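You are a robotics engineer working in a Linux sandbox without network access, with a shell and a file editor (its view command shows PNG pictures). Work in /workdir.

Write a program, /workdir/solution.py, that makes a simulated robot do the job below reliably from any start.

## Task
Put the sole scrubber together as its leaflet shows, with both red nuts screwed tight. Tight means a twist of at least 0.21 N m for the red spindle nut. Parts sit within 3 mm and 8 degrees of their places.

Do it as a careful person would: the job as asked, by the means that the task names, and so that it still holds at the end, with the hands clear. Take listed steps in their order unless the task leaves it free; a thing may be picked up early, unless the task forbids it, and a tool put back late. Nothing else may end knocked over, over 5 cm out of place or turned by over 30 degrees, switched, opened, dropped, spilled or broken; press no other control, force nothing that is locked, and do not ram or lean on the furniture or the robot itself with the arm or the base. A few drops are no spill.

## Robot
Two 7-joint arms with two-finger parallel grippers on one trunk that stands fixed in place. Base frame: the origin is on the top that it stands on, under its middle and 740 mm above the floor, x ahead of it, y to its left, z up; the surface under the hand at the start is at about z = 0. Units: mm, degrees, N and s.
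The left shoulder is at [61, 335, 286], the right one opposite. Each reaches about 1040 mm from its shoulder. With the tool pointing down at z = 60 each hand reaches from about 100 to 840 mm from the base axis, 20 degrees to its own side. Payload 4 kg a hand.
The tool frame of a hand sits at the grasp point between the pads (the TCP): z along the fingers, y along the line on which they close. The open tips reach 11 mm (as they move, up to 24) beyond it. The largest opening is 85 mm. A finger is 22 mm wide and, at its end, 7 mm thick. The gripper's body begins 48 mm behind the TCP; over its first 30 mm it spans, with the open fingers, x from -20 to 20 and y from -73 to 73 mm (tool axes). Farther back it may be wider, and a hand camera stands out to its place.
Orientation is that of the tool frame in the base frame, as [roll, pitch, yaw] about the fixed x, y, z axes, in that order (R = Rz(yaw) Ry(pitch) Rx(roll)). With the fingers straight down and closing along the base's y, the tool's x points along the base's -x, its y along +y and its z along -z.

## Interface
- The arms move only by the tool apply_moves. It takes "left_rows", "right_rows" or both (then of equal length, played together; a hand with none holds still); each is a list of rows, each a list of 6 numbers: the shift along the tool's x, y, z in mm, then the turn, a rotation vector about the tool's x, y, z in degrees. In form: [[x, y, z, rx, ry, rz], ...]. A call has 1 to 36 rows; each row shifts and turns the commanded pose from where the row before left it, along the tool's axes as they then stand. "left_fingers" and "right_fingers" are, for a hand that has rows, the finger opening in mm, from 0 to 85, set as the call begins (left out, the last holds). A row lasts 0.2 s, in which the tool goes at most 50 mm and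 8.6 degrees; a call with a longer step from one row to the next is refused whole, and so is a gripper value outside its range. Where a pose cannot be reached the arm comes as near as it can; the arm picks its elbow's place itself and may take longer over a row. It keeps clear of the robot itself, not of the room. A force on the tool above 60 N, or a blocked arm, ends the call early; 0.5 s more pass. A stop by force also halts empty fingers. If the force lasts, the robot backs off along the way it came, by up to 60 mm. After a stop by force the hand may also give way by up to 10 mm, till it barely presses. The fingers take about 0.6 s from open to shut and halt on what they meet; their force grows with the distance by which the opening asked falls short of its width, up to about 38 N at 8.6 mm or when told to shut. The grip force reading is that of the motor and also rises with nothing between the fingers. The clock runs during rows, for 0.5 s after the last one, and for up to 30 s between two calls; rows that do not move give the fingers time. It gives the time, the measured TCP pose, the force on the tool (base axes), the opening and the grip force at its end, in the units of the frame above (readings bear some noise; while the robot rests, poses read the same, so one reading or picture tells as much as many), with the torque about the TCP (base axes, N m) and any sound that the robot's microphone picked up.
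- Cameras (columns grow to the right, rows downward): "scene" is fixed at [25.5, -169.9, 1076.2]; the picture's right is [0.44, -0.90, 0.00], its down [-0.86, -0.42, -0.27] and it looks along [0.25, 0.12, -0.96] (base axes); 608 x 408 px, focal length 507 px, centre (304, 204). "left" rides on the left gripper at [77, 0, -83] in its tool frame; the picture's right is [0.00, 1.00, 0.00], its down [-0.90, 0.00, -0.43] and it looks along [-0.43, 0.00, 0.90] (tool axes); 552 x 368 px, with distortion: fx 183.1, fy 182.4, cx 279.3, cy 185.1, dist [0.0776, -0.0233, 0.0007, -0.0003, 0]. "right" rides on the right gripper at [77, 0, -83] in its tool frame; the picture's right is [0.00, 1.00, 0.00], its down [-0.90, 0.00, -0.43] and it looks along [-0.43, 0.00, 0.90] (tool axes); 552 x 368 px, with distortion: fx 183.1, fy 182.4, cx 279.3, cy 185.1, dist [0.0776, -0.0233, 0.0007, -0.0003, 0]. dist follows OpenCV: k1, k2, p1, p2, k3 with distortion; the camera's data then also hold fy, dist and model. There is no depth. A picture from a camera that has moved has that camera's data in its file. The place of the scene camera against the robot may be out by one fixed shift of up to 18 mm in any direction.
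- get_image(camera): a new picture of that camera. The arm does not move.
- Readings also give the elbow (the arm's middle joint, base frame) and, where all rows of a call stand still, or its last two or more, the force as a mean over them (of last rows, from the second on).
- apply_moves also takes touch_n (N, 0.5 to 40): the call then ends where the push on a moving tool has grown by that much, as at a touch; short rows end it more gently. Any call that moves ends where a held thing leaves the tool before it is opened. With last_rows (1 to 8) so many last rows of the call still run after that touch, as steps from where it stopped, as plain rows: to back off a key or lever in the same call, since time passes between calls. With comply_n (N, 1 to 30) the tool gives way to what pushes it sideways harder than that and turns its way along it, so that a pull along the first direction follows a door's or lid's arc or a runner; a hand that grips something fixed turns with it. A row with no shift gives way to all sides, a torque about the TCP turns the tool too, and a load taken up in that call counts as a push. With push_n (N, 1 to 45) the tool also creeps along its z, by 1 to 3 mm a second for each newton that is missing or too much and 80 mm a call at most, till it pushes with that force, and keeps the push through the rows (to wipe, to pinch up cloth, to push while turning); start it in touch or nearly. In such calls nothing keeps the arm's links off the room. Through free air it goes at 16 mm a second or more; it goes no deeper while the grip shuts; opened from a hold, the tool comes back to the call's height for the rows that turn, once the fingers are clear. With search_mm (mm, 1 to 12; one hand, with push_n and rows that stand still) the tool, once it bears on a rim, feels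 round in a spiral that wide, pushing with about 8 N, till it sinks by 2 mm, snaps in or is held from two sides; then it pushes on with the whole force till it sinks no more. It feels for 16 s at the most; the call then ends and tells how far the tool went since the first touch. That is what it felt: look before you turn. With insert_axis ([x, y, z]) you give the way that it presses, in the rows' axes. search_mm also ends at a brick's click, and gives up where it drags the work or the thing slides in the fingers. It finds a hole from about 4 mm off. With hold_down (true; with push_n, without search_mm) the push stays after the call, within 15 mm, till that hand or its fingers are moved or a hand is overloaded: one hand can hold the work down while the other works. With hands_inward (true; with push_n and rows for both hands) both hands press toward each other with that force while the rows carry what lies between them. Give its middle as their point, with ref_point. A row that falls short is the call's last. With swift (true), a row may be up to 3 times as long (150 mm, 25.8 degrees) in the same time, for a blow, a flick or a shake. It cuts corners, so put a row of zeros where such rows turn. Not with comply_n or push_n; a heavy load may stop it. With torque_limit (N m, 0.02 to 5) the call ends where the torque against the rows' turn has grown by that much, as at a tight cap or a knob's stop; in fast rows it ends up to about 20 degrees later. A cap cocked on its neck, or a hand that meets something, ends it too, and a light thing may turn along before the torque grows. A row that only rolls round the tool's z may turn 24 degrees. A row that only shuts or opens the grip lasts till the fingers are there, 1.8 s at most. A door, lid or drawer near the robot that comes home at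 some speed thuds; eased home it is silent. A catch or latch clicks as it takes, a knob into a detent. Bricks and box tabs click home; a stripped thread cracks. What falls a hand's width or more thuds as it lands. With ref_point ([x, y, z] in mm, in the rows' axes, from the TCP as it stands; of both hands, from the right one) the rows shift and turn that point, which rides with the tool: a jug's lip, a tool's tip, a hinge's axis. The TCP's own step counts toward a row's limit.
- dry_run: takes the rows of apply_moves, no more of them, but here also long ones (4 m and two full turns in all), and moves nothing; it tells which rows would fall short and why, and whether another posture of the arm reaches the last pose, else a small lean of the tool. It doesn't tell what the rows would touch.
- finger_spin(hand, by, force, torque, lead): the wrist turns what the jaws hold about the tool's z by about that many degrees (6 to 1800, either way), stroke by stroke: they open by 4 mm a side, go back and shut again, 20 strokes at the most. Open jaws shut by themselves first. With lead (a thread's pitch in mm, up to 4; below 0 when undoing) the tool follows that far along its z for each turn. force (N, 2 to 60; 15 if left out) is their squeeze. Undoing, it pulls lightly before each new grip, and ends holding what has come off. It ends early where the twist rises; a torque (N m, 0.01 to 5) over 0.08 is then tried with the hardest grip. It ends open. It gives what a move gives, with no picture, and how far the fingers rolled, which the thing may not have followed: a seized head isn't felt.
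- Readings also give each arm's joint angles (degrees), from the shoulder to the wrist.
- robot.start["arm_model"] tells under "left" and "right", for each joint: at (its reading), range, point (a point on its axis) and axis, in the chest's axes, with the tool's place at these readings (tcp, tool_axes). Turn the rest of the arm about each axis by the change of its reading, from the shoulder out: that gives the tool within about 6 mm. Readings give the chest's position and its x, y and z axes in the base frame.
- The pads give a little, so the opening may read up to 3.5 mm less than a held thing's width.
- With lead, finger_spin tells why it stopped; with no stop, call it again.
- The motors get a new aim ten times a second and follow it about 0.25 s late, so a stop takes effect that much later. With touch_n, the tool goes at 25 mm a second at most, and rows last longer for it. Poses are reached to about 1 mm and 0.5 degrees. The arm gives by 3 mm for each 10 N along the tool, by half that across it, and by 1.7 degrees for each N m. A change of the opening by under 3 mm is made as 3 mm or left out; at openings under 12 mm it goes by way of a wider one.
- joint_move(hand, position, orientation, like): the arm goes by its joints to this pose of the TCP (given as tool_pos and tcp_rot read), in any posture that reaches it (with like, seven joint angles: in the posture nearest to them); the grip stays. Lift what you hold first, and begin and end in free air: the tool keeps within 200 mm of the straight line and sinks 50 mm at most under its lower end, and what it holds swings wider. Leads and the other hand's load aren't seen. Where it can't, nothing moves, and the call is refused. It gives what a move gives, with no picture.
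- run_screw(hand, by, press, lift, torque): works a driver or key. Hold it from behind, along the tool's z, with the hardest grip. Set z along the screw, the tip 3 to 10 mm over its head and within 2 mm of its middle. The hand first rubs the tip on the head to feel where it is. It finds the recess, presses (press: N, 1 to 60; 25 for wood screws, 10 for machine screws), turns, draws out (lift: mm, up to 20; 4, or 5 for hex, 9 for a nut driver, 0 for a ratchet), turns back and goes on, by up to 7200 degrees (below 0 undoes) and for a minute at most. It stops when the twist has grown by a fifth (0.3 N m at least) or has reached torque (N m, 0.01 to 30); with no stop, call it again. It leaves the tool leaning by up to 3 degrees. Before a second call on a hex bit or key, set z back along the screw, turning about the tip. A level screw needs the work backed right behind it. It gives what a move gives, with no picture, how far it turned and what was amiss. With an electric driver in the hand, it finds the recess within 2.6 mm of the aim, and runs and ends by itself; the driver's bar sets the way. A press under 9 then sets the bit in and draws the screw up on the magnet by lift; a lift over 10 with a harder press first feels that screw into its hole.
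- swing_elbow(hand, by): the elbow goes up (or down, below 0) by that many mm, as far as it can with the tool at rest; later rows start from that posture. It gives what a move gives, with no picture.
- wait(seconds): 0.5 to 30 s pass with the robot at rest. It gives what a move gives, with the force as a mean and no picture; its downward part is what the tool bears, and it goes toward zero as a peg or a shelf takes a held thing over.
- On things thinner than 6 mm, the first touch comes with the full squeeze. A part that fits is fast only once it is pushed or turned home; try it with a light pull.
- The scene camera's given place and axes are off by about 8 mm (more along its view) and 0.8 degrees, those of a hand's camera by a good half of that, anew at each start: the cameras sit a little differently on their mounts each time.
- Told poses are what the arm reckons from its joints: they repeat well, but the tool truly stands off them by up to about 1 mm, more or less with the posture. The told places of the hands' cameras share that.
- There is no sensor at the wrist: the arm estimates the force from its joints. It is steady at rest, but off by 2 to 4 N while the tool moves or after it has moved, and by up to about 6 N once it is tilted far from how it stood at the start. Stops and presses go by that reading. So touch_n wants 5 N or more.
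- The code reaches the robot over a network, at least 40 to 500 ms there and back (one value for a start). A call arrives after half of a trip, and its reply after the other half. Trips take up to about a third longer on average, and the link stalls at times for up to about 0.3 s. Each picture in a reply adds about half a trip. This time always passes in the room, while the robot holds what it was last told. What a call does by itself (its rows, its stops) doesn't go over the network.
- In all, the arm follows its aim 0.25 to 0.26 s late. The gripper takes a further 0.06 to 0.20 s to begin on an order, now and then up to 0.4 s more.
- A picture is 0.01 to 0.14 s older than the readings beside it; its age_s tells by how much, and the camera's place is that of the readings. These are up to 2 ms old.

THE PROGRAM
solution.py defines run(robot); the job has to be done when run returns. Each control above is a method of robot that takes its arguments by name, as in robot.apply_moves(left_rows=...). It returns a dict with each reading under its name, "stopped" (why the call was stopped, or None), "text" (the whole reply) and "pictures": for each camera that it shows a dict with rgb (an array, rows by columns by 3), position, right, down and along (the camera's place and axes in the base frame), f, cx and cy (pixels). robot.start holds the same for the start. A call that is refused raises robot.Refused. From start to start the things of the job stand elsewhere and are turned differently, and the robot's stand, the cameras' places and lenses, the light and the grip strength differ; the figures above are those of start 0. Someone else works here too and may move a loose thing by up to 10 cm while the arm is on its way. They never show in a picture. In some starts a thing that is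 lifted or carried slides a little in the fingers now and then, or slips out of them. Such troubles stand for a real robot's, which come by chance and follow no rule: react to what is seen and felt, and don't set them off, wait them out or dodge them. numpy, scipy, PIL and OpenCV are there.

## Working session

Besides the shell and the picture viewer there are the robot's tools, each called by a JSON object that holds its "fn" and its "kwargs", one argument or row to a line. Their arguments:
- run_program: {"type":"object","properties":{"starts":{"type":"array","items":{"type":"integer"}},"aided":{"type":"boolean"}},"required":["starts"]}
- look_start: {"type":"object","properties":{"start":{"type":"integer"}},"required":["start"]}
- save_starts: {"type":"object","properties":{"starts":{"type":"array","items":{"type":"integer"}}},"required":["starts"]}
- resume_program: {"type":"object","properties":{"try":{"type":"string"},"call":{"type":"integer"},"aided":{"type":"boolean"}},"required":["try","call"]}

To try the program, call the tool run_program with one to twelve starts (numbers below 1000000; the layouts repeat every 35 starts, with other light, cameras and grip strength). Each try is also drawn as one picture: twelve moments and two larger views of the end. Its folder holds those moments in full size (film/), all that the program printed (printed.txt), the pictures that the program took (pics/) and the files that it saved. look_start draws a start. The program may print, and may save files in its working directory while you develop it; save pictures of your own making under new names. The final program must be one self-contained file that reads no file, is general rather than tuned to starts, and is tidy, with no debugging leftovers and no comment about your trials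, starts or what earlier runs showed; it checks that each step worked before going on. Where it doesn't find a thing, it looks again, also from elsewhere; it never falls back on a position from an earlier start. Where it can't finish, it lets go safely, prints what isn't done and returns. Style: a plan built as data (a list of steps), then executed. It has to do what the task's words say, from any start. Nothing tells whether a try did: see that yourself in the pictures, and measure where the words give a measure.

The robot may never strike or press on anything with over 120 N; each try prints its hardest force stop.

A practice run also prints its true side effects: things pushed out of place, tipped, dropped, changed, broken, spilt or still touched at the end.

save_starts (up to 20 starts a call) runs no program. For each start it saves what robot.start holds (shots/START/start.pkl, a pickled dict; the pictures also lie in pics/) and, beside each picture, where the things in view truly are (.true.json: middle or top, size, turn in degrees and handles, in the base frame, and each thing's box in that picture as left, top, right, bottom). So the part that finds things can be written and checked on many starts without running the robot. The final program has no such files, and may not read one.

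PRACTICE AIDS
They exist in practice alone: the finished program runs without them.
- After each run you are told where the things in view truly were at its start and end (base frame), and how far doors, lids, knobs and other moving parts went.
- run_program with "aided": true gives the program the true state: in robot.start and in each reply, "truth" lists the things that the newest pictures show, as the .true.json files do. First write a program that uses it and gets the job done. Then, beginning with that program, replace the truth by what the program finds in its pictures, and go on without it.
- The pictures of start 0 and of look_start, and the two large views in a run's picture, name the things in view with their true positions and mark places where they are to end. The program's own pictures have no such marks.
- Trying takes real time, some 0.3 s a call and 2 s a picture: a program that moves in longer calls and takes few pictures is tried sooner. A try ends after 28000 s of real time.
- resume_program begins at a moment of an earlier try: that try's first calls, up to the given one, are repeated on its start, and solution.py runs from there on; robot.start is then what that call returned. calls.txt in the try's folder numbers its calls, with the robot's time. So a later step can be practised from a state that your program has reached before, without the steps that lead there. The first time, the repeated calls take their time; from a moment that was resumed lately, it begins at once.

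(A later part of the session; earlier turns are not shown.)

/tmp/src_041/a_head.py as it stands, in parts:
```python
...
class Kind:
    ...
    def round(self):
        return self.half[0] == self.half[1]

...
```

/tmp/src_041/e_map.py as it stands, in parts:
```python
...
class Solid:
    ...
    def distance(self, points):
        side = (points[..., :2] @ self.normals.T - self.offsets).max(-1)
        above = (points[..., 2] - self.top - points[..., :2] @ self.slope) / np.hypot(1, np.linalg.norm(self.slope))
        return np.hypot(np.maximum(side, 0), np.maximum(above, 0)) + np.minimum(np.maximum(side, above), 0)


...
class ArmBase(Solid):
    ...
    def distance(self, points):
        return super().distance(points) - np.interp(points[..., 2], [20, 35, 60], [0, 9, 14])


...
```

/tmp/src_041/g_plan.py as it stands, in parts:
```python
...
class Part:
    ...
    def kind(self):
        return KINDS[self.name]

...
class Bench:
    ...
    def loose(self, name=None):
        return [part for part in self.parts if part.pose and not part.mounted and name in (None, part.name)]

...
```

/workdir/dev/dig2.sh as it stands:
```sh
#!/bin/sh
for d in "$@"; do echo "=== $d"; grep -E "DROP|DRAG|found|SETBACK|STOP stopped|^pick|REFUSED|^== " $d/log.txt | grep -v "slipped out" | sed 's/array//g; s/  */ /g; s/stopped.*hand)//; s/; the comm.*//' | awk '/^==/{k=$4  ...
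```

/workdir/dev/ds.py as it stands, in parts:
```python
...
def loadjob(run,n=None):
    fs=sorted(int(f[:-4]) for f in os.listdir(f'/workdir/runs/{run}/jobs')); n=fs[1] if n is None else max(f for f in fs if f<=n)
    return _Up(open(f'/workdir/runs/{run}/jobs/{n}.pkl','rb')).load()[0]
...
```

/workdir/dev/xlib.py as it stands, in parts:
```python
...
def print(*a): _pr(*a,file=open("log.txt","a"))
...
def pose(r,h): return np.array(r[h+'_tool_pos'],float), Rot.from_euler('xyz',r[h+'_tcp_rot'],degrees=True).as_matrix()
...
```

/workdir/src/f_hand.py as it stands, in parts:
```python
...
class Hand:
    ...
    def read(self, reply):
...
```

```bash
cd /workdir; cat src/f_hand.py src/g_plan.py
```

```text
# ---------------------------------------------------------------- driving a hand

CARRY = 70.0  # the longest leg of a swing with a load, which keeps it slow


class Setback(Exception):
    """Something did not go as planned; the step can be tried anew."""


class Slip(Setback):
    """A part has left the fingers."""


@dataclass
class Load:
    part: "Part"
    hold: Pose  # the tool's pose in the part's frame
    width: float


class Hand:
    """One arm with its gripper and camera, as the program drives it."""

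    def __init__(self, robot, name):
        self.robot, self.name = robot, name
        self.arm = Arm(robot.start, name)
        self.bound_for = None  # the posture of its last swing
        self.read(robot.start)
        self.aim = self.tool  # the commanded pose, from which rows go on
        self.trail = []  # the poses by which the hand gets back from its work into free air
        self.load = None
        self.parked = False
        self.eye = Eye(robot.start["pictures"][name], self.tool)

    def read(self, reply):
        rotation = Rotation.from_euler("xyz", reply[f"{self.name}_tcp_rot"], degrees=True)
        self.tool = Pose(np.array(reply[f"{self.name}_tool_pos"], float), rotation.as_matrix())
        self.joints = np.array(reply[f"{self.name}_joint angles"], float)
        self.width = reply[f"{self.name}_width"]
        self.stopped = reply["stopped"] or ""
        if "blocked" in self.stopped and self.bound_for is not None:
            self.arm.shunned.append(self.bound_for)

    @property
    def foot(self):
        """The height of its load's foot."""
        return (self.tool * self.load.hold.inverse()).p[2]

    def holds(self, width):
        return max(width - 4, 2) < self.width < width + 6.5

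    def check_load(self, since):
        """Make sure that the fingers still have what they had at that place."""
        if self.load and not self.holds(self.load.width):
            part = self.load.part
            part.lose(since)
            self.let_go()
            raise Slip(f"the {part.name} has slipped out of the fingers")

    def look(self):
        return View(self.eye, self.robot.get_image(camera=self.name)["pictures"][self.name]["rgb"], self.tool)

    def swing(self, joints, back=True):
        """Go to a posture by the joints; where something stops the arm, it goes back by a leg."""
        self.bound_for = joints
        for leg in self.arm.legs(self.joints, joints, CARRY if self.load else np.inf):
            start, goal = self.joints, self.arm.links(leg)[2]
            angles = Rotation.from_matrix(goal.R).as_euler("xyz", degrees=True)
            try:
                self.read(self.robot.joint_move(hand=self.name, position=goal.p.tolist(), orientation=angles.tolist(),
                                                like=leg.tolist()))
            except self.robot.Refused as refusal:
                self.arm.shunned += [(start + leg) / 2, joints]
                raise Setback(f"a move was refused: {refusal}") from refusal
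            stopped, arrived = self.stopped, not self.stopped and np.linalg.norm(self.tool.p - goal.p) < 4
            self.aim, self.parked = goal if arrived else self.tool, False
            self.check_load(self.arm.links(start)[2].p)
            if not arrived:
                if back:
                    self.swing(start, back=False)
                raise Setback(f"the arm did not arrive: {stopped}")

    def can_follow(self, tools):
        rows = [start.step_to(goal).tolist() for start, goal in zip([self.aim] + tools, tools)]
        return "fall short" not in self.robot.dry_run(**{f"{self.name}_rows": rows})["text"]

    def slide(self, goal, step=30.0, roll=6.0, opening=None, **options):
        """Go straight to a pose; true if the tool got there with no stop."""
        start = self.aim
        way, twist = goal.p - start.p, start.step_to(goal)[3:]
        count = int(np.clip(np.ceil(max(np.linalg.norm(way) / step, np.linalg.norm(twist) / roll)), 1, 36))
        axes = [start.nudged([0, 0, 0, *twist * k / count]).R for k in range(count)]
        options[f"{self.name}_rows"] = [[*(R.T @ way / count).tolist(), *(twist / count).tolist()] for R in axes]
        if opening is not None:
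            options[f"{self.name}_fingers"] = float(opening)
        self.read(self.robot.apply_moves(**options))
        arrived = not self.stopped and np.linalg.norm(self.tool.p - goal.p) < 5
        if arrived:
            self.aim = goal
        elif "row's line" in self.stopped:
            share = np.clip((self.tool.p - start.p) @ way / max(way @ way, 1e-9), 0, 1)
            self.aim = start.nudged([*start.R.T @ way * share, *twist * share])
        else:
            self.aim = self.tool
        self.check_load(start.p)
        return arrived

    def move(self, goal, **options):
        """Like slide, but it has to get there; a miss with no stop is made good once."""
        if not self.slide(goal, **options) and (self.stopped or not self.slide(goal, **options)):
            raise Setback(f"the tool did not arrive: {self.stopped or 'it fell short'}")

    def rise(self):
        """Go back up the trail."""
        while self.trail:
            goal = self.trail.pop()
            if goal.p[2] > self.aim.p[2] + 1:
                self.move(goal, touch_n=20)

    def grip(self, opening):
        self.slide(self.aim, opening=opening)

    def let_go(self):
        width, self.load = self.load.width, None
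        self.grip(min(width + RELEASE, 85))

    def unload(self):
        """Set the load down on whatever is under it."""
        above = self.aim
        self.slide(above.shifted(UP * -above.p[2]), step=8, touch_n=6)
        self.let_go()
        self.slide(above, touch_n=12)

    def stroke(self, start, angle, roll, twist):
        """Take hold of the nut at this pose, turn it on and let go; true if this twist stopped the turn."""
        width = KINDS["nut"].width
        self.aim = self.aim.shifted(UP * (self.tool.p - self.aim.p))  # the arm follows the thread down by itself
        self.move(start, roll=15)
        self.grip(0)
        held = self.holds(width)
        if held:
            self.slide(start.nudged([0, 0, THREAD_PITCH * angle / 360, 0, 0, angle]), roll=roll, torque_limit=twist)
        borne = "torque grew" in self.stopped
        self.grip(width + SPARE)
        if not held:
            raise Slip("the fingers did not close well on the nut")
        return borne


# ---------------------------------------------------------------- choosing grasps and ways

PARK = np.array([0.0, -10, 0, 40, 0, 50, 90])
TUCKED = np.array([0.0, 0, 95, 0, 85])  # the middle joints of an arm that is drawn in, with the hand hanging high
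LEANS = range(-40, 61, 10)
NEAR = 50.0  # from where the hand has its last look at a part
HOVER_Z = 180.0  # of a part's foot over the housing
LOWEST_ON_SPINDLE = 75.0  # any lower and the spindle's pin would meet the palm
HANDY = level_grid(np.arange(160, 560, 40), np.arange(-440, 441, 40), 0.0).reshape(-1, 3)  # places in easy reach
DETOUR = 30.0  # the cost of a move that only takes a part to a handier place
SPARE, RELEASE = 16.0, 11.0  # how much wider than a part the fingers come down on it, and leave it


def tip_reach(opening):
    """How far the fingertips stand beyond the TCP."""
    return np.interp(opening, [10, 30, 40, 50, 55, 65, 75, 85], [24.5, 23.7, 22.6, 21.1, 20.1, 17.8, 14.8, 11.0])


@cache
def hand_balls(opening):
    """Balls that cover the hand: rows of x, y, z in the tool's axes and radius."""
    tip, half = tip_reach(opening), opening / 2
    knuckle = [np.interp(opening, [0, 50, 85], values) for values in ([55, 61, 62], [-64, -76, -87])]
    finger = np.array([(x, half + 3.5, tip - 3.5, 3.5) for x in (-7.5, 0, 7.5)]
                      + [(x, half + out, tip - back, out) for x in (-5, 5) for out, back in ((6, 19), (8, 36))]
                      + [(x, y, z, 11) for x in (-6, 6) for y, z in np.linspace((half + 15, tip - 50), knuckle, 4)]
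                      + [(0, 0.6 * half + 8, -52, 20), (0, 30, -88, 24), (56, 11, -146, 18), (56, 32, -146, 18)])
    body = ([(0, 0, -68, 21), (-41, 0, -95, 19), (-41, 0, -110, 19), (82, 0, -99, 21), (55, 0, -116, 11)]
            + [(0, 0, -z, 42 if z < 220 else 47) for z in range(120, 320, 30)])
    return np.r_[finger, finger * [1, -1, 1, 1], body]


def load_balls(load):
    """Balls that cover the hand together with the edges of its load."""
    points = load.hold.inverse()(load.part.kind.edges)
    return np.r_[hand_balls(load.width), np.c_[points, np.ones(len(points))]]


def clearance(arm, postures, balls, solids):
    """For each posture, the least gap between the solids or the bench and the arm with these balls on its tool."""
    points = []
    for joints in postures:
        elbow, wrist, tool = arm.links(joints)
        points.append(np.r_[tool(balls[:, :3]), np.linspace(wrist, elbow, 7), np.linspace(elbow, arm.shoulder, 9)[:5]])
    points, radii = np.array(points), np.r_[balls[:, 3], np.full(12, 50.0)]
    over_bench = np.where(radii > 10, points[..., 2], np.inf)  # the fingers may come near it
    links = np.arange(len(radii)) >= len(balls)
    return (np.min([over_bench] + [solid.distance(points) - solid.berth * links for solid in solids], 0) - radii).min(1)


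def room(arm, tools, balls, solids):
    """The clearance along a row of tool poses; far below zero if the arm can't follow them smoothly."""
    postures = arm.follow(tools)
    return clearance(arm, postures, balls, solids).min() if postures else -999.0


def awkwardness(arm, tool):
    """Grows where the wrist is nearly straight, turned over or near the end of its spin."""
    joints = arm.posture(tool)
    if joints is None:
        return 999.0
    roll, tip, spin = np.abs(joints[4:])
    return max(30 - tip, 0) / 5 + max(roll - 60, 0) / 25 + (spin / 150) ** 4


def lowering(kind, seat, hold):
    """Tool poses on the way from over the housing down to where a part is let go."""
    lowest = max(seat.p[2], LOWEST_ON_SPINDLE * kind.round)
    return [seat.shifted(UP * (z - seat.p[2])) * hold for z in np.linspace(HOVER_Z, lowest, 4)]


def descent(tool):
    return [tool.shifted(UP * above) for above in (150, 110, 70, 35, 0)]


def approach(tool, last=NEAR, shift=UP * 100):
    """Poses from free air to a tool pose: down by this shift, then a last stretch along the fingers."""
    near = tool.shifted(-last * tool.R[:, 2])
    return [near.shifted(by) for by in (shift + UP * (NEAR - last), shift * [1, 1, 0] + UP * 25)] + [near, tool]


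def finely(tools):
    """The same way with two more poses on each stretch."""
    return [Pose(p, a.R) for a, b in zip(tools, tools[1:]) for p in np.linspace(a.p, b.p, 4)[:3]] + tools[-1:]


def best_of(options, cost, merit, cap, floor=-150.0):
    """The option whose capped merit less its cost is highest, and that score; None if all are under the floor."""
    best, top = None, floor
    for price, option in sorted(((cost(option), option) for option in options), key=lambda pair: pair[0]):
        if cap - price <= top:
            break
        score = min(merit(option), cap) - price
        if score > top:
            best, top = option, score
    return best, top


def best_approach(arm, tool, balls, solids, last):
    """The approach to a tool pose that slants off what is near, and leaves the most room."""
    def merit(shift):
        postures = arm.follow(finely(approach(tool, last, shift)))
        if not postures:
            return -999.0
        gaps = clearance(arm, postures, balls, solids)
        return min(gaps[:4].min(), 18) + 0.3 * min(gaps[0], 40) + 3 * min(gaps.min() - min(gaps[-1], 6), 0)

    shifts = [shift for top in (100, 160) for shift in [UP * top, *circle(25, top, 8)[0], *circle(50, top, 8)[0]]]
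    best = best_of(shifts, lambda shift: 0.05 * np.hypot(*shift[:2]) + 0.02 * shift[2], merit, 30)[0]
    return approach(tool, last, shifts[0] if best is None else best)


@dataclass(eq=False)
class Part:
    name: str
    pose: Pose = None  # None while it isn't known where the part is
    mounted: bool = False
    tries: list = field(default_factory=list)  # the grasps that were tried on it
    lost_at: np.ndarray = None  # where it went missing, till it has been looked for

    def lose(self, place):
        self.pose, self.mounted, self.lost_at = None, False, place

    @property
    def kind(self):
        return KINDS[self.name]

    @property
    def ready(self):
        """Whether it stands upright on the bench."""
        return self.pose.upright and self.pose.p[2] < 2

    def pinches(self):
        """The ways to close the pads on it: along which of its own axes (None for any level line), and the hand's yaw."""
        if self.kind.round and abs(self.pose.R[2, 2]) > 0.97:
            return [(None, yaw) for yaw in range(0, 360, 5)]
        return [(axis, np.degrees(np.arctan2(*self.pose.R[1::-1, axis])) + side)
                for axis, side in product((1, 2), (-90, 90)) if abs(self.pose.R[2, axis]) < 0.7]


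@dataclass
class Grasp:
    hand: Hand
    part: Part
    axis: int
    yaw: float
    lean: float
    spare: float

    @property
    def by_foot(self):
        """A guard on its side is pinched above its plate by the foot, as the plate's thin edge gives no hold."""
        return self.part.name == "guard" and self.axis == 2 and abs(self.part.pose.R[2, 1]) > 0.7

    @property
    def width(self):
        kind = self.part.kind
        return kind.slabs[0][2] if self.by_foot else kind.height if self.axis == 2 else kind.width

    @property
    def opening(self):
        return self.width + self.spare

    def tool(self):
        """The tool's pose with the pads on the part."""
        part, kind, pose = self.part, self.part.kind, self.part.pose
        closing = turn("z", self.yaw)[:, 1]
        if self.axis:
            closing = pose.R[:, self.axis] * np.sign(pose.R[:, self.axis] @ closing)
        ahead = unit(np.cross(closing, UP))
        axes = np.c_[ahead, closing, np.cross(ahead, closing)] @ pointing_down(0, self.lean)
        tip = tip_reach(self.width)
        pinch = axes @ [-4 * np.clip(self.lean / 20, -1, 1), 0, tip - 6]
        drop = -tip * axes[2, 2] + 11 * abs(axes[2, 0]) + (self.width / 2 + 5) * abs(axes[2, 1])
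        middle = pose([0, 0, self.width / 2 if self.axis == 2 else max(kind.height / 2, kind.floor + 2)])
        floor = max(kind.bottom(pose), 0) + (kind.floor if part.ready else 1.5)
        tips = floor if part.ready else max(floor, middle[2] + (1 if self.by_foot else -8))
        return Pose(np.array([middle[0] - pinch[0], middle[1] - pinch[1], tips + drop]), axes)

    def load(self):
        hold = self.part.pose.inverse() * self.tool()
        if not self.axis and not self.part.kind.period:  # it has no front, so its y may be counted along the pads
            hold = Pose.flat(0, 0, 0, np.degrees(np.arctan2(*hold.R[:2, 1]))) * hold
        return Load(self.part, hold, self.width)

    def likeness(self, other):
        unlike = abs(wrap(other.yaw - self.yaw)) / 40 + abs(other.lean - self.lean) / 20 + abs(other.spare - self.spare) / 8
        return np.exp(-unlike) * (other.hand is self.hand)

    def cost(self):
        """Prefer an upright and wide open hand, a short reach, the arm at work already, and no repeat of a failure."""
        repeats = sum(3 + 7 * self.likeness(other) for other in self.part.tries)
        offset, tool = self.part.pose.p - self.hand.arm.shoulder, self.tool()
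        return (0.15 * abs(self.lean) + 0.15 * max(-self.lean, 0) + 0.6 * (SPARE - self.spare)
                + 0.006 * np.hypot(*offset[:2]) + repeats + 1.0 * self.hand.parked + awkwardness(self.hand.arm, tool))


class Bench:
    """What is known of the bench: the housing as each arm reckons it, the parts, and all else as solids."""

    def __init__(self, hands):
        self.hands, self.housing, self.others = hands, {}, []
        self.parts = [Part(name) for action, name, _ in PLAN if action == "mount"]

    def loose(self, name=None):
        return [part for part in self.parts if part.pose and not part.mounted and name in (None, part.name)]

    def solids(self, hand, without=None, axis=None, spindles=(-1, 1)):
        """All that this hand has to keep off, but for one part or what stands on one upright axis."""
        housing = self.housing[hand.name]
        things = [part_solid(part.kind, part.pose) for part in self.parts if part.pose and part is not without]
        things += [Solid.column(housing([0, side * SPINDLE_Y, 0]), 7, PIN_Z) for side in spindles]
        things = [solid for solid in things if axis is None or np.hypot(*(solid.middle - axis)[:2]) > 6]
        bases = [ArmBase(other.arm, 330 if other is hand else 750) for other in self.hands]
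        trunk = [Solid.column(np.zeros(2), 62, 135), Solid.column(np.zeros(2), 36, 1100)]
        return things + bases + trunk + [Solid.box(housing, HOUSING_HALF, DECK_Z + 2)] + self.others

    def stack(self, side):
        """The parts on one spindle, from the bottom up."""
        axis = self.housing[HANDS[0]]([0, side * SPINDLE_Y, 0])
        return sorted((part for part in self.parts if part.mounted and np.hypot(*(part.pose.p - axis)[:2]) < 6),
                      key=lambda part: part.pose.p[2])

    def seat(self, hand, name, side):
        """Where the next part of this name goes."""
        housing = self.housing[hand.name]
        if not KINDS[name].round:
            return housing * Pose.flat(0, side * SLOT_Y, DECK_Z)
        top = COLLAR_Z + sum(part.kind.height for part in self.stack(side))
        return housing * Pose.flat(0, side * SPINDLE_Y, THREAD_Z if name == "nut" else top)

    def seating(self, hand, load, side):
        """The best of the turns in which a load fits its seat, and its score."""
        kind, seat = load.part.kind, self.seat(hand, load.part.name, side)
        balls, solids = hand_balls(kind.width + RELEASE), self.solids(hand, load.part, seat.p)
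        return best_of([seat * Pose.flat(0, 0, 0, yaw) for yaw in np.arange(0, 360, kind.period or 30)],
                       lambda pose: awkwardness(hand.arm, pose * load.hold),
                       lambda pose: room(hand.arm, lowering(kind, pose, load.hold), balls, solids), 6, floor=-20)

    def laying(self, hand, load, foresight=False):
        """The best pose in which to set a load down on a free patch, if possible nearer to upright, and its score.

        With foresight, the pose also has to allow the next quarter turn.
        """
        part, balls, solids = load.part, hand_balls(min(load.width + RELEASE, 85)), self.solids(hand, load.part)
        spare = np.min([solid.distance(HANDY) for solid in solids], 0) - np.hypot(*part.kind.half)
        worth = np.minimum(spare, 60) - 0.03 * np.linalg.norm(HANDY - part.pose.p, axis=1)
        spots, turns, options = [], part.kind.quarter_turns(part.pose.R), []
        for index in np.argsort(-worth):
            if spare[index] > 10 and all(np.linalg.norm(HANDY[index] - HANDY[other]) > 70 for other in spots):
                spots.append(index)
        for rest in part.kind.rests:
            _, tilt, down = rest[2] @ load.hold.R
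            if part.kind.quarter_turns(rest) <= turns and abs(tilt) < 0.3 and down < -0.3:
                for index, yaw in product(spots[:10], range(0, 360, 30)):
                    hull = part.kind.hull @ (turn("z", yaw) @ rest).T
                    pose = Pose(HANDY[index] - [*hull.mean(0)[:2], hull[:, 2].min()], turn("z", yaw) @ rest)
                    options.append((pose, 0.05 * (worth.max() - worth[index]) + DETOUR * (part.kind.quarter_turns(rest) == turns > 0)))

        def merit(option):
            gap = room(hand.arm, descent(option[0] * load.hold), balls, solids) - 8
            if gap < -10 or not foresight or not part.kind.quarter_turns(option[0].R):
                return gap if gap >= -10 else -999.0
            held_at, part.pose = part.pose, option[0]
            then = self.choose_grasp([part], 0)[1]
            part.pose = held_at
            return min(gap, max(then + 10, -30))

        best, score = best_of(options, lambda option: option[1] + awkwardness(hand.arm, option[0] * load.hold), merit, 6)
        return best and best[0], score

    def choose_grasp(self, parts, side):
        """The one of these parts, the arm and the grasp with the most room at both ends, and its score."""
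        options = [Grasp(hand, part, axis, yaw, lean, spare)
                   for part, hand, lean, spare in product(parts, self.hands, LEANS, (SPARE, SPARE / 2))
                   for axis, yaw in part.pinches()]
        solids = {(hand, part): self.solids(hand, part) for part, hand in product(parts, self.hands)}

        def merit(grasp):
            hand, part = grasp.hand, grasp.part
            gap = room(hand.arm, finely(approach(grasp.tool())), hand_balls(grasp.opening), solids[hand, part])
            if gap < (-2 if part.tries else -10):  # the solids are generous, so a tight grasp is worth one try
                return -999.0
            pose, then = self.seating(hand, grasp.load(), side) if part.ready else (None, 0)
            if not pose:
                pose, then = self.laying(hand, grasp.load())
                then -= DETOUR * part.ready
            return min(gap, 14) + 2 * min(gap - 4, 0) + min(then - 5, 0) if pose else -999.0

        return best_of(options, Grasp.cost, merit, 14)

    def choose_drag(self, part):
        """The arm, the pose of its shut fingers on top of a part, and the shift that takes the part best into the open."""
        edges, solids = part.pose(part.kind.edges), {hand: self.solids(hand, part) for hand in self.hands}
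        top = np.append(part.pose(part.kind.middle)[:2], edges[:, 2].max())

        def gain(way):
            track = edges + np.linspace(0, 1, 12)[:, None, None] * way
            gaps = np.min([solid.distance(track) for solid in solids[self.hands[0]]], (0, 2))
            return (min(gaps[-1], 30) + 4 * min(gaps.min() - min(gaps[0], 3), 0) - 0.03 * np.linalg.norm(way)
                    - 0.1 * np.hypot(*(HANDY - top - way).T[:2]).min())

        def merit(option):
            hand, tool, way, _ = option
            return 3 * room(hand.arm, finely(approach(tool) + [tool.shifted(way)]), hand_balls(0), solids[hand])

        ways = sorted((way for length in (60, 120, 200) for way in circle(length, 0, 24)[0]), key=gain)[-8:]
        poses = [(Pose(top, pointing_down(yaw, lean)).nudged([0, 0, -tip_reach(0), 0, 0, 0]), 0.2 * abs(lean))
                 for yaw, lean in product(range(0, 360, 30), LEANS)]
        options = [(hand, tool, way, cost - worth + 0.3 * awkwardness(hand.arm, tool))
                   for hand, (tool, cost), (way, worth) in product(self.hands, poses, zip(ways, map(gain, ways)))]
        best = best_of(options, lambda option: option[3], merit, 24)[0]
        if not best or merit(best) < -12:
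            raise Setback(f"the {part.name} lies where the fingers don't get to it")
        return best[:3]

    def route(self, hand, goal):
        """Postures by which the arm swings to a goal posture with room to spare."""
        if not self.others:  # the survey keeps high above the bench
            return [goal]
        arm, start = hand.arm, hand.joints
        balls = load_balls(hand.load) if hand.load else hand_balls(round(hand.width))
        solids = self.solids(hand, hand.load and hand.load.part)

        def beside(joints):
            shifts = [UP * 70, UP * 160, *circle(110, 90, 8)[0]]
            vias = [arm.posture(arm.links(joints)[2].shifted(by)) for by in shifts]
            return [via for via in vias if via is not None] + [np.r_[joints[0], TUCKED, joints[6]]]

        def postures(way):
            return np.concatenate([np.linspace(a, b, 2 + int(np.abs(b - a).max() / 4)) for a, b in zip([start] + way, way)])

        def merit(way):
            return clearance(arm, postures(way), balls, solids).min()

        ends = min(*clearance(arm, [start, goal], balls, solids), 30)
        ways = [[goal]] + [[via, goal] for joints in (start, goal, (start + goal) / 2) for via in beside(joints)]
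        ways += [[first, second, goal] for first, second in product(beside(start), beside(goal))]
        way = best_of(ways, lambda option: 3 * len(option) + 10 * arm.trespasses(postures(option)), merit, ends - 2)[0]
        if not way or merit(way) < min(ends - 4, 14):
            arm.shunned.append(goal)
            raise Setback("there is no free way for the arm")
        return way
```

```bash
cd /workdir; cat src/h_job.py; cat dev/ds.py
```

```text
# ---------------------------------------------------------------- the job

SURVEY = [  # x, y (outward), z, yaw (outward), lean: views that cover an arm's half of the bench
    (420, 200, 300, 10, 0), (520, 300, 320, 20, -10), (480, 290, 280, 90, -15), (310, 290, 270, 95, -20),
    (330, 300, 270, 165, -20), (340, 150, 270, 180, 0), (210, 90, 270, 180, -10), (250, 100, 270, 265, -15)]
ROUND_THE_HOUSING = [  # ahead, aside, z, yaw: views for the calibration
    (35, 0, 235, 270), (30, -60, 205, 180), (30, 60, 205, 180), (35, 0, 235, 90), (30, 60, 205, 5), (30, -60, 205, 5)]
SEARCH_PLACES = np.array([(x, y, 0.0) for x, y in [*product((230, 500), (0, -300, 300)), (90, -170), (90, 170)]])
PECKS = [  # shifts along a round part's x and y, and turns, tried where it doesn't go over its spindle
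    (0, 0, 0), (1, 0, 0), (-1, 0, 0), (0, 1, 0), (0, -1, 0), (0, 0, 6), (0, 0, -6),
    (1.2, 1.2, 0), (-1.2, 1.2, 0), (-1.2, -1.2, 0), (1.2, -1.2, 0), (0, 0, 12), (0, 0, -12)]
SIDESTEPS = (0, 0.8, -0.8, 1.6, -1.6, 0.4, -0.4, 2.4, -2.4, 1.2, -1.2)  # likewise across an oblong part
DIP = 4.5  # the slope of an oblong part with one end on the deck and the other on its frame
# Strokes on a nut: the angle, the angle per row, and the twist (N m) at which the stroke ends.
RUN = (150.0, 15.0, 0.3)  # runs it down; the twist is the 0.21 asked for and a margin for the arm's estimate
PROOF = (30.0, 3.0, 0.3)  # tries whether it is tight; the estimate is steadier in a slow turn
PULL_UP = (150.0, 15.0, 0.7)  # takes it on as far as even a weak grip can
SQUEEZE = 12.0  # short of a part's width: the full grip, and fingers that miss it don't reach on into the bench
PRESS = 2.5  # how far the fingers are aimed into a part that they drag; the arm's give makes it some 8 N
ATTEMPTS = 12


def area(middle, reach):
    """The x and y of the cells of a map round a place."""
    return [np.arange(centre - half, centre + half, CELL) for centre, half in zip(middle, np.broadcast_to(reach, 2))]


class Job:
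    def __init__(self, robot):
        self.hands = [Hand(robot, name) for name in HANDS]
        self.bench = Bench(self.hands)
        self.vain_searches = 0  # after each of them the hands look from other sides

    # ---- moving about

    def park(self, hand):
        if not hand.parked:
            hand.rise()
            for joints in self.bench.route(hand, PARK):
                hand.swing(joints)
            hand.parked = True

    def travel(self, hand, tools):
        """Swing the hand through free air to the first of these poses, ready to go on down through the others."""
        postures = hand.arm.follow(tools)
        if not postures:
            raise Setback("a pose is out of reach")
        hand.rise()
        for other in self.hands:
            if other is not hand:
                self.park(other)
        for joints in self.bench.route(hand, postures[0]):
            hand.swing(joints)
        if tools[1:] and not hand.can_follow(tools[1:]):
            raise Setback("the arm can't go down there")
        hand.trail = tools[:-1]

    def tour(self, hand, tools):
        """Pictures from those of the poses that the hand gets to."""
        views = []
        for tool in tools:
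            with suppress(Setback):
                self.travel(hand, [tool])
                views.append(hand.look())
        return views

    def nearest_hand(self, place):
        return min(self.hands, key=lambda hand: np.linalg.norm(hand.arm.shoulder - place) + 150 * hand.parked)

    # ---- looking

    def overview(self, hand, lift=0):
        side = SIDE[hand.name]
        return self.tour(hand, [Pose(np.array([x, side * y, z + lift]), pointing_down(side * yaw, lean))
                                for x, y, z, yaw, lean in SURVEY])

    def circle_housing(self, hand, housing):
        side = SIDE[hand.name]
        return self.tour(hand, [Pose((housing * Pose.flat(0, 0, 0, side * yaw))([ahead, side * aside, z]),
                                     pointing_down(housing.yaw + side * yaw)) for ahead, aside, z, yaw in ROUND_THE_HOUSING])

    def look_round(self, place, backs=(-30, 40, 120)):
        """Pictures of a place from several sides, with the tool standing back from it by the first length that fits."""
        hand = self.nearest_hand(place)
        solids, tools = self.bench.solids(hand), []
        for quarter in np.arange(0, 360, 90) + 25 * self.vain_searches:
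            options = [Pose(turn("z", quarter + yaw) @ [-back, 0, z] + place * [1, 1, 0], pointing_down(quarter + yaw, lean))
                       for z, lean, back, yaw in product((200, 260), (0, -20, 20), backs, (0, -30, 30))]
            tools += [tool for tool in options if room(hand.arm, [tool], hand_balls(85), solids) > 25][:1]
        hand.rise()
        hand.grip(85)
        return self.tour(hand, tools)

    def survey(self):
        """Calibrate both cameras, and find the housing, the parts and all that is in the way."""
        bench, views, housing = self.bench, [], None
        for hand in self.hands:
            wide = self.overview(hand)
            hand.eye.balance(wide)
            housing = housing or spot_housing(wide) or spot_housing(self.overview(hand, lift=60))
            if not housing:
                raise Setback("the housing was not found")
            close = self.circle_housing(hand, housing)
            housing, misfit = calibrate(close, housing) if len(close) > 3 else (None, np.inf)
            if misfit > 0.7:
                raise Setback("the views of the housing do not agree")
            bench.housing[hand.name] = housing
            views += wide + close
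        self.update(views, *area((380, 0), (400, 620)))
        bench.others = map_bench(views, bench.solids(self.hands[0]))

    def update(self, views, xs, ys):
        """Bring the places of the loose parts in an area up to date; true if any lies elsewhere than thought."""
        bench, news, changed = self.bench, [], False
        fixed = bench.others + [Solid.box(bench.housing[HANDS[0]], HOUSING_HALF, FRAME_Z)]
        unseen = [part for part in bench.parts if not part.mounted]
        for name, rough in spot_parts(views, xs, ys):
            pose = min(solid.distance(rough.p) for solid in fixed) > -8 and sight(views, name, rough)
            same = [part for part in bench.loose(name) if pose and np.linalg.norm(part.pose.p - pose.p) < 15]
            unseen = [part for part in unseen if part not in same]
            if pose and not same:
                news.append((name, pose))

        def may_be_at(part, pose):
            if not part.pose:
                return len(views) > 1
            return (np.linalg.norm(part.pose.p - pose.p) < 140 and showing(views, part.pose(part.kind.middle))
                    and not sight(views, part.name, part.pose))

        for name, pose in news:
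            part = next((part for part in unseen if part.name == name and may_be_at(part, pose)), None)
            if part:
                part.pose, changed = pose, True
                unseen.remove(part)
        return changed

    def search(self, part):
        """Look for a part, however it lies: round the place where it went missing, then farther off."""
        last, part.lost_at = part.lost_at, None
        places = SEARCH_PLACES if last is None else [last, *sorted(SEARCH_PLACES, key=lambda p: np.linalg.norm(p - last))]
        for place in places:
            views = self.look_round(place)
            if len(views) > 1:
                self.update(views, *area(place, 260))
                rest = (self.bench.solids(self.hands[0], part, spindles=()),
                        [other.pose for other in self.bench.parts if other.pose and other is not part and other.kind is part.kind])
                for rough in [part.pose] if part.pose else spot_lost(views, part.name, *area(place, 260), *rest):
                    middle = rough(part.kind.middle)
                    near = showing(views, middle) + self.look_round(middle, backs=(60, 20, -30, 120))
                    part.pose = next(spot_lost(near, part.name, *area(middle, 60), *rest), part.pose)
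                    if part.pose:
                        return
        self.vain_searches += 1

    # ---- handling

    def confirm(self, grasp, close):
        """Measure the part from where the hand is, and make sure that nothing round it has been moved."""
        part = grasp.part
        if not part.ready:  # it has just been measured from all round
            return part.pose
        view = grasp.hand.look()
        pose = sight([view], part.name, part.pose) if close or view.shows(part.pose(part.kind.hull)).all() else part.pose
        if not pose:
            part.lose(part.pose.p)
            raise Setback(f"the {part.name} was not seen where it lay")
        planned, part.pose = grasp.tool(), pose
        if not part.ready or np.abs(planned.step_to(grasp.tool())).max() > 8:
            part.tries = []
            raise Setback(f"the {part.name} has been moved")
        if self.update([view], *area(pose.p, 160)):
            raise Setback("a part has been moved")
        return pose

    @staticmethod
    def take(grasp):
        """Shut the fingers on the part, and see how it sits between them."""
        hand, part, load = grasp.hand, grasp.part, grasp.load()
        hand.grip(max(load.width - SQUEEZE, 0))
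        if not hand.holds(load.width):
            hand.grip(grasp.opening)
            part.lose(part.pose.p)
            raise Setback(f"the fingers did not close well on the {part.name}")
        pose, closing = hand.tool * load.hold.inverse(), hand.tool.R[:, 1]
        if part.ready and part.kind.round:
            seen, support = measure([hand.look()], part.name, part.pose)
            if support > SEEN and seen.upright and abs(closing @ (seen.p - pose.p)) < 1.5:
                part.pose = seen
        if part.ready:  # the pads have brought it to their middle, and squared it unless it is round
            centred = part.pose.p + closing * (closing @ (pose.p - part.pose.p))
            pose = Pose.flat(*centred[:2], 0, (part.pose if part.kind.round else pose).yaw)
        part.pose, hand.load = pose, Load(part, pose.inverse() * hand.tool, load.width)

    def pick(self, grasp):
        """Take a part and lift it into free air."""
        hand, part = grasp.hand, grasp.part
        opening, solids = grasp.opening, self.bench.solids(hand, part)
        part.tries.append(grasp)
        hand.grip(opening)
        self.travel(hand, best_approach(hand.arm, grasp.tool(), hand_balls(opening), solids, NEAR))
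        hand.grip(85)
        sightings = [part.pose, self.confirm(grasp, close=False)]
        for tool in hand.trail[1:]:
            hand.move(tool, opening=opening, touch_n=12)
        sightings.append(self.confirm(grasp, close=True))
        if not part.kind.round:  # nothing will centre it lengthwise, so go by the middle one of the sightings
            length = part.pose.R[:, 0]
            part.pose = part.pose.shifted(length * np.median([length @ (pose.p - part.pose.p) for pose in sightings]))
        if not hand.slide(grasp.tool(), step=5, touch_n=8) and np.linalg.norm(hand.tool.p - grasp.tool().p) > 5:
            raise Setback(f"the fingers met something on their way to the {part.name}")
        self.take(grasp)
        hand.trail = best_approach(hand.arm, hand.aim, load_balls(hand.load), solids, 12)[:-1]
        hand.rise()

    def set_down(self, hand):
        """Lay what the hand holds on a free patch of the bench, or else back where it lay."""
        part = hand.load.part
        pose = self.bench.laying(hand, hand.load, foresight=True)[0] or part.pose
        tool = pose * hand.load.hold
        self.travel(hand, descent(tool))
        hand.move(tool.shifted(UP * 20), touch_n=10)
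        hand.slide(tool.shifted(UP * -4), step=2, touch_n=6)
        hand.let_go()
        part.lose(pose(part.kind.middle))
        part.tries = []
        hand.rise()

    def drag(self, part):
        """Draw a part that the fingers can't get round into the open, by pressing on its top."""
        hand, tool, way = self.bench.choose_drag(part)
        heights = part.pose(part.kind.hull)[:, 2]
        bottom = tool.shifted(UP * (max(heights.min() - 10, 2) - heights.max()))
        hand.rise()
        hand.grip(0)
        self.travel(hand, best_approach(hand.arm, tool, hand_balls(0), self.bench.solids(hand, part), 12))
        part.lose(part.pose(part.kind.middle) + way / 2)
        part.tries = []
        for pose in hand.trail[1:]:
            hand.move(pose, touch_n=10)
        if not hand.slide(bottom, step=1.5, touch_n=6):
            hand.slide(hand.aim.shifted(UP * -PRESS))
            hand.slide(hand.aim.shifted(way), step=6, touch_n=20)
            hand.trail = best_approach(hand.arm, hand.aim, hand_balls(0), self.bench.solids(hand), 12)[:-1]
        hand.rise()

    def insert(self, hand, seat):
        """Lower the load into its seat and let it go."""
        if not (self.thread_on if hand.load.part.kind.round else self.slot_in)(hand, seat):
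            raise Setback("the part does not go into its seat")
        hand.let_go()

    @staticmethod
    def rest_on_rim(hand, seat):
        """Set the load on the rim beside its way in: that levels it, and tells how far it has slid in the fingers."""
        load, kind = hand.load, hand.load.part.kind
        rim, aside, force, most_up = (PIN_Z, 8, 6, 1) if kind.round else (FRAME_Z, 4, 8, 3)
        most_down = max(kind.height - kind.floor, 10)
        beside = seat * Pose.flat(*aside * load.hold.R[:2, 1], rim - seat.p[2]) * load.hold
        hand.move(beside.shifted(UP * (most_down + 4)), touch_n=12)
        hand.slide(beside.shifted(UP * -5), step=1.5, touch_n=force)
        if hand.foot > rim + most_down:
            raise Setback("the part meets something above its seat")
        load.hold = load.hold.shifted(UP * max(hand.foot - rim, -most_up))

    def thread_on(self, hand, seat):
        """Lower a round load over its spindle, feeling round where it lands on an edge; true once it is on."""
        def tool(z):
            return seat * Pose.flat(peck[0], peck[1], z - seat.p[2], peck[2]) * hand.load.hold

        self.rest_on_rim(hand, seat)
        ledge = SHOULDER_Z if hand.load.part.kind.period else PIN_Z  # the lowest edge on which it may catch
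        lowest = max(seat.p[2], LOWEST_ON_SPINDLE)
        for (scale, force), steps in product(((1, 6), (0.5, 11)), PECKS):
            peck = scale * np.array(steps)
            hand.move(tool(hand.foot + 4), touch_n=15)
            hand.slide(tool(lowest - 3 * (lowest == seat.p[2])), step=2, touch_n=force)
            if hand.foot < min(lowest + 9, ledge - 1.5):
                return True
        return False

    def slot_in(self, hand, seat):
        """Dip one end of an oblong load into its frame, push it up to the wall and lower the other; true once it is in."""
        def tool(ahead, z, dip):
            return seat * Pose(end + [way * ahead, aside, z - DECK_Z], turn("y", way * dip)) * Pose.flat(*-end) * load.hold

        load, way = hand.load, -np.sign(seat.R[0, 0])  # the end nearer to the robot goes first
        end = np.array([way * load.part.kind.half[0], 0, 0])
        for aside in SIDESTEPS:
            self.rest_on_rim(hand, seat)
            hand.move(tool(-5, FRAME_Z + 4, DIP), touch_n=15)
            hand.slide(tool(-5, DECK_Z - 2, DIP), step=1, touch_n=7)
            if hand.foot < FRAME_Z - 1.5:
                hand.slide(tool(4, DECK_Z + 1, DIP), step=0.7, touch_n=6)
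                wall = way * ((seat.inverse() * hand.tool * load.hold.inverse())(end) - end)[0]
                hand.slide(tool(wall, DECK_Z + 1, 0), roll=0.7, touch_n=12)
                hand.slide(tool(wall, DECK_Z - 4, 0), step=1, touch_n=11)
                if hand.foot < DECK_Z + 1.5:
                    return True
            hand.move(hand.aim.shifted(UP * 8), touch_n=15)
        return False

    def fetch(self, name, side):
        """Pick up a part of this name, after standing upright on the bench all that has fallen. Returns the hand."""
        bench = self.bench
        for _ in range(8):
            for part in bench.parts:
                if not part.pose and (part.lost_at is not None or part.name == name and not bench.loose(name)):
                    self.search(part)
            parts = [part for part in bench.loose() if not part.ready][:1] or bench.loose(name)
            if not parts:
                raise Setback(f"no {name} was found")
            grasp = bench.choose_grasp(parts, side)[0]
            if not grasp or len(grasp.part.tries) > 2:
                self.drag(grasp.part if grasp else parts[0])
                continue
            fits = grasp.part.ready and bench.seating(grasp.hand, grasp.load(), side)[0]
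            self.pick(grasp)
            if fits:
                return grasp.hand
            self.set_down(grasp.hand)
        raise Setback(f"the {name} does not come to stand upright")

    def mount(self, name, side):
        """Put a part of this name in its seat, unless one that is missing is seen to have got there."""
        part = next((part for part in self.bench.parts if part.name == name and not part.pose), None)
        seat = self.bench.seat(self.hands[0], name, side)
        if not part or not on_seat(self.look_round(seat.p), name, seat):
            hand = self.fetch(name, side)
            part, seat = hand.load.part, self.bench.seating(hand, hand.load, side)[0]
            if not seat:
                raise Setback(f"the {name} can't be set in as it is held")
            self.travel(hand, lowering(part.kind, seat, hand.load.hold))
            del hand.trail[1:]
            self.insert(hand, seat)
            part.lose(seat.p)
            hand.rise()
            if not on_seat([hand.look()], name, seat):
                raise Setback(f"the {name} is not in its seat")
        part.pose, part.mounted = seat, True

    def tighten(self, name, side):
        """Run the nut down stroke by stroke, until it lies on the stack and bears the twist again and again."""
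        if self.bench.stack(side)[-1].name != name:
            self.mount(name, side)
        *_, below, nut = self.bench.stack(side)
        hand, top = self.nearest_hand(nut.pose.p), below.pose.p[2] + below.kind.height
        home = self.bench.housing[hand.name] * Pose.flat(0, side * SPINDLE_Y, top)
        x, y, _ = home.p - hand.arm.shoulder
        tool = Pose(home([0, 0, 3 + tip_reach(nut.kind.width)]), pointing_down(np.degrees(np.arctan2(y, x)) + 180))
        start = tool.nudged([0, 0, 0, 0, 0, -RUN[0] / 2])
        self.travel(hand, [tool.shifted(UP * 55), tool])
        hand.grip(nut.kind.width + SPARE)
        hand.move(tool, step=5, touch_n=8)
        tight = False
        with suppress(Slip):
            tight = any(hand.stroke(start, *RUN) and sum(hand.stroke(start, *PROOF) for _ in range(4)) >= 3
                        for _ in range(24))
            for _ in range(6 * tight):
                hand.stroke(start, *PULL_UP)
        hand.rise()
        if not (tight and (on_seat([hand.look()], name, home) or on_seat(self.look_round(home.p), name, home))):
            nut.lose(home.p)
            raise Setback("the nut does not come tight on its stack")
        nut.pose = home

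    def recover(self):
        """Get into free air, and lay down what is still held."""
        for hand in self.hands:
            hand.rise()
            if hand.load:
                self.set_down(hand)

    def attempt(self, action, *details):
        """Carry out one step, anew after each setback; returns what kept it from being done, if anything."""
        trouble = None
        for _ in range(ATTEMPTS):
            try:
                self.recover()
                return getattr(self, action)(*details)
            except Setback as setback:
                trouble = setback
        return trouble


def run(robot):
    job = Job(robot)
    steps = [("survey",)] + PLAN
    for index, step in enumerate(steps):
        trouble = job.attempt(*step)
        if trouble:
            print(f"Stopped, as {trouble}. Not done: {steps[index:]}")
            break
    else:
        print("The sole scrubber is put together and both nuts are tight.")
    for hand in job.hands:
        if job.attempt("park", hand) and hand.load:
            with suppress(Setback):
                hand.unload()
import pickle,glob,time,sys,os
for f in sorted(glob.glob('/workdir/src/[a-h]_*.py')): exec(compile(open(f).read(),f,'exec'))
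np.set_printoptions(precision=2,suppress=True,linewidth=200)
def dbg(*a): print(*a)
def toolpose(r,h): return Pose(np.array(r[h+'_tool_pos'],float),Rotation.from_euler('xyz',r[h+'_tcp_rot'],degrees=True).as_matrix())
def records(d):
    f=open(d+'/rec.pkl','rb')
    while True:
        try: n,kw,r=pickle.load(f)
        except EOFError: return
        if isinstance(r,dict):
            for P in r['pictures'].values(): P['rgb']=cv2.imdecode(P['rgb'],1)
        yield n,kw,r
def load(s,cal=True):
    d=sorted(glob.glob(f'/workdir/runs/01[23]_start{s}'))[-1]; views=[]; T={}
    for n,kw,r in records(d):
        if n=='start': st=r; eyes={h:Eye(r['pictures'][h],toolpose(r,h)) for h in HANDS}
        if not isinstance(r,dict): continue
        if 'left_tool_pos' in r: last=r
        if n=='get_image':
            h=kw['camera']; v=View(eyes[h],r['pictures'][h]['rgb'],toolpose(last,h)); v.hand=h; v.tag='sur' if sum(x.hand==h for x in views)<8 else 'cal'; views.append(v)
        for t in r.get('truth',[]): T[(t['name'],tuple(t['centre']))]=t
    for h in eyes: eyes[h].balance([v for v in views if v.hand==h and v.tag=='sur'])
    H=None
    if cal:
        fn=f'/workdir/dev/cal{s}.pkl'
        if not os.path.exists(fn):
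            H0=spot_housing(views[:8]); out={}
            for h in HANDS:
                H,e=calibrate([v for v in views if v.hand==h and v.tag=='cal'],H0); out[h]=(H.p,H.R,eyes[h].mount.p,eyes[h].mount.R)
            pickle.dump(out,open(fn,'wb'))
        out=pickle.load(open(fn,'rb'))
        for h in HANDS: eyes[h].mount=Pose(*out[h][2:]); H=Pose(*out[h][:2])
    return st,eyes,views,list(T.values()),H

def kindof(n):
    for k,v in {'black brush':'black ring','blue brush':'blue ring','white brush':'white ring','flange':'flange','nut':'nut','guard':'guard','sole brush':'brush'}.items():
        if k in n: return v

def truepose(t):
    k=kindof(t['name']); return Pose.flat(*t['centre'][:2],t['foot_top_z'][0],t['yaw']+(0 if KINDS[k].round else 90))

class _Up(pickle.Unpickler):
    def persistent_load(s,i): return None if i=='REC' else globals()[i[4:]]
def loadjob(run,n=None):
    fs=sorted(int(f[:-4]) for f in os.listdir(f'/workdir/runs/{run}/jobs')); n=fs[1] if n is None else max(f for f in fs if f<=n)
    return _Up(open(f'/workdir/runs/{run}/jobs/{n}.pkl','rb')).load()[0]
def shots(run,job=None):
    """All pictures of a run as Views with .n .hand .width .grip .truth"""
    job=job or loadjob(run); eyes={h.name:h.eye for h in job.hands}; out=[]
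    for i,(n,kw,r) in enumerate(records('/workdir/runs/'+run)):
        if not isinstance(r,dict): continue
        if 'left_tool_pos' in r: last=r
        if n=='get_image':
            h=kw['camera']; v=View(eyes[h],r['pictures'][h]['rgb'],toolpose(last,h)); v.n=i; v.hand=h; v.width=last[h+'_width']; v.grip=last[h+'_grasp_force']
            v.truth=[t for t in r.get('truth',[]) if kindof(t['name'])]; out.append(v)
    return job,out
def loadviews(fn):
    out=[]
    for e,d in pickle.load(open(fn,'rb')):
        eye=Eye.__new__(Eye); eye.__dict__=e; eye.mount=Pose(**e['mount']) if isinstance(e['mount'],dict) else e['mount']
        v=View(eye,d['rgb'],Pose(**d['tool'])); v.__dict__.update({k:x for k,x in d.items() if k not in('tool',)}); out.append(v)
    return out
```

```bash
cd /workdir; ls runs/043_start88/jobs | sort -n | tr '\n' ' '; cat > /tmp/i88.py <<'E'
exec(open('/workdir/dev/ds.py').read())
job=loadjob('043_start88',305); b=job.bench
for s in b.others:
    print(type(s).__name__, s.top, s.slope, s.corners.round(0).tolist() if not isinstance(s,Wall) else (s.normals.round(2).tolist(), s.offsets.round(0)))
for p in b.parts: print(p.name,p.pose and p.pose.p,p.mounted,len(p.tries))
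part=b.loose('white ring')[0]
print([round(float(s.distance(part.pose(part.kind.edges)).min()),1) for s in b.others])
print([h.arm.shunned for h in job.hands])
E
python /tmp/i88.py; N=30 dev/dig2.sh runs/043_start88 | tail -30
```

```text
0.pkl 64.pkl 90.pkl 120.pkl 154.pkl 188.pkl 218.pkl 251.pkl 281.pkl 305.pkl Solid 44.0 [0. 0.] [[276.0, 556.0], [272.0, 572.0], [268.0, 572.0], [224.0, 564.0], [168.0, 520.0], [152.0, 504.0], [136.0, 432.0], [132.0, 400.0], [136.0, 364.0], [140.0, 332.0], [144.0, 324.0], [152.0, 316.0], [224.0, 304.0], [260.0, 304.0], [272.0, 480.0]]
Solid 146.0 [0. 0.] [[404.0, 384.0], [400.0, 416.0], [372.0, 548.0], [368.0, 548.0], [308.0, 492.0], [292.0, 476.0], [272.0, 440.0], [272.0, 404.0], [304.0, 336.0], [308.0, 328.0], [324.0, 312.0], [332.0, 308.0], [344.0, 304.0], [348.0, 304.0], [356.0, 308.0], [376.0, 328.0], [400.0, 368.0], [404.0, 380.0]]
Solid -751.282818562815 [ 1.62 -0.06] [[672.0, 494.0], [486.0, 501.0], [486.0, 497.0], [486.0, 493.0], [486.0, 481.0], [485.0, 470.0], [483.0, 418.0], [479.0, 294.0], [478.0, 285.0], [478.0, 278.0], [478.0, 277.0], [478.0, 277.0], [663.0, 270.0], [663.0, 270.0], [664.0, 282.0], [671.0, 478.0]]
Solid -733.9778037073315 [1.55 0.01] [[670.0, -291.0], [670.0, -291.0], [670.0, -283.0], [670.0, -279.0], [670.0, -251.0], [667.0, 141.0], [667.0, 149.0], [667.0, 157.0], [667.0, 161.0], [474.0, 160.0], [475.0, 79.0], [475.0, 20.0], [477.0, -244.0], [477.0, -288.0], [477.0, -293.0], [477.0, -293.0]]
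Solid -726.3032777461876 [ 1.57 -0.04] [[672.0, 674.0], [481.0, 678.0], [481.0, 677.0], [481.0, 673.0], [480.0, 634.0], [478.0, 537.0], [477.0, 529.0], [477.0, 525.0], [477.0, 525.0], [668.0, 520.0], [668.0, 529.0], [669.0, 548.0], [671.0, 629.0], [671.0, 650.0], [672.0, 673.0]]
Wall 3000.0 [0. 0.] ([[0.0, 1.0], [-1.0, -0.0], [0.0, -1.0], [1.0, -0.0]], array([2000., -728., 2000., 2728.]))
Wall 3000.0 [0. 0.] ([[0.0, 1.0], [-1.0, -0.0], [0.0, -1.0], [1.0, -0.0]], array([-543., 2000., 2543., 2000.]))
flange [ 379.62 -461.77    0.  ] False 0
flange [ 378.51 -150.94   56.  ] True 1
brush [378.48 -70.94  50.  ] True 1
black ring [ 379.05 -149.17   65.  ] True 1
black ring [378.3   10.83  65.  ] True 1
blue ring [378.45   9.06  83.  ] True 1
blue ring [ 379.05 -149.17   83.  ] True 1
white ring [ 378.51 -150.94  101.  ] True 1
white ring [620.18 218.4    0.  ] False 0
flange [169.28 165.26   0.  ] False 0
flange [378.45   9.06  56.  ] True 1
guard [144.92 241.87   0.  ] False 0
guard [ 197.05 -451.5     0.  ] False 0
nut [143.71  27.2    0.  ] False 0
nut [ 214.61 -383.97    0.  ] False 0
[340.4, 241.1, 29.5, 33.9, 279.4, 80.7, 734.6]
[[], []]
=== runs/043_start88
== #64 t=135.5 mount flange -1
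pick left [228. -36. 0.] up [0. 0. 1.] axis None yaw 115 lean 0 spare 16.0 gap 25.7
== #90 t=218.8 mount flange 1
pick left [ 219. -256. 0.] up [0. 0. 1.] axis None yaw 105 lean 0 spare 16.0 gap 24.6
== #120 t=276.9 mount brush 0
pick left [ 127. -220. 0.] up [0. 0. 1.] axis 1 yaw 265 lean -10 spare 16.0 gap 20.8
== #154 t=363.3 mount black ring -1
pick right [275. 168. 0.] up [0. 0. 1.] axis None yaw 245 lean 0 spare 16.0 gap 44.3
pick right [ 415. -320. 0.] up [0. 0. 1.] axis None yaw 180 lean 0 spare 16.0 gap 35.1
== #218 t=494.4 mount blue ring -1
pick right [ 573. -429. 0.] up [0. 0. 1.] axis None yaw 170 lean 0 spare 16.0 gap 40.9
pick left [373. 262. 0.] up [0. 0. 1.] axis None yaw 160 lean -10 spare 16.0 gap 14.7
== #281 t=625.8 mount white ring -1
pick left [ 319. -269. 0.] up [0. 0. 1.] axis None yaw 105 lean 0 spare 16.0 gap 16.9
!! #305 t=675.7 SETBACK in choose_drag: the white ring lies where the fingers don't get to it
```

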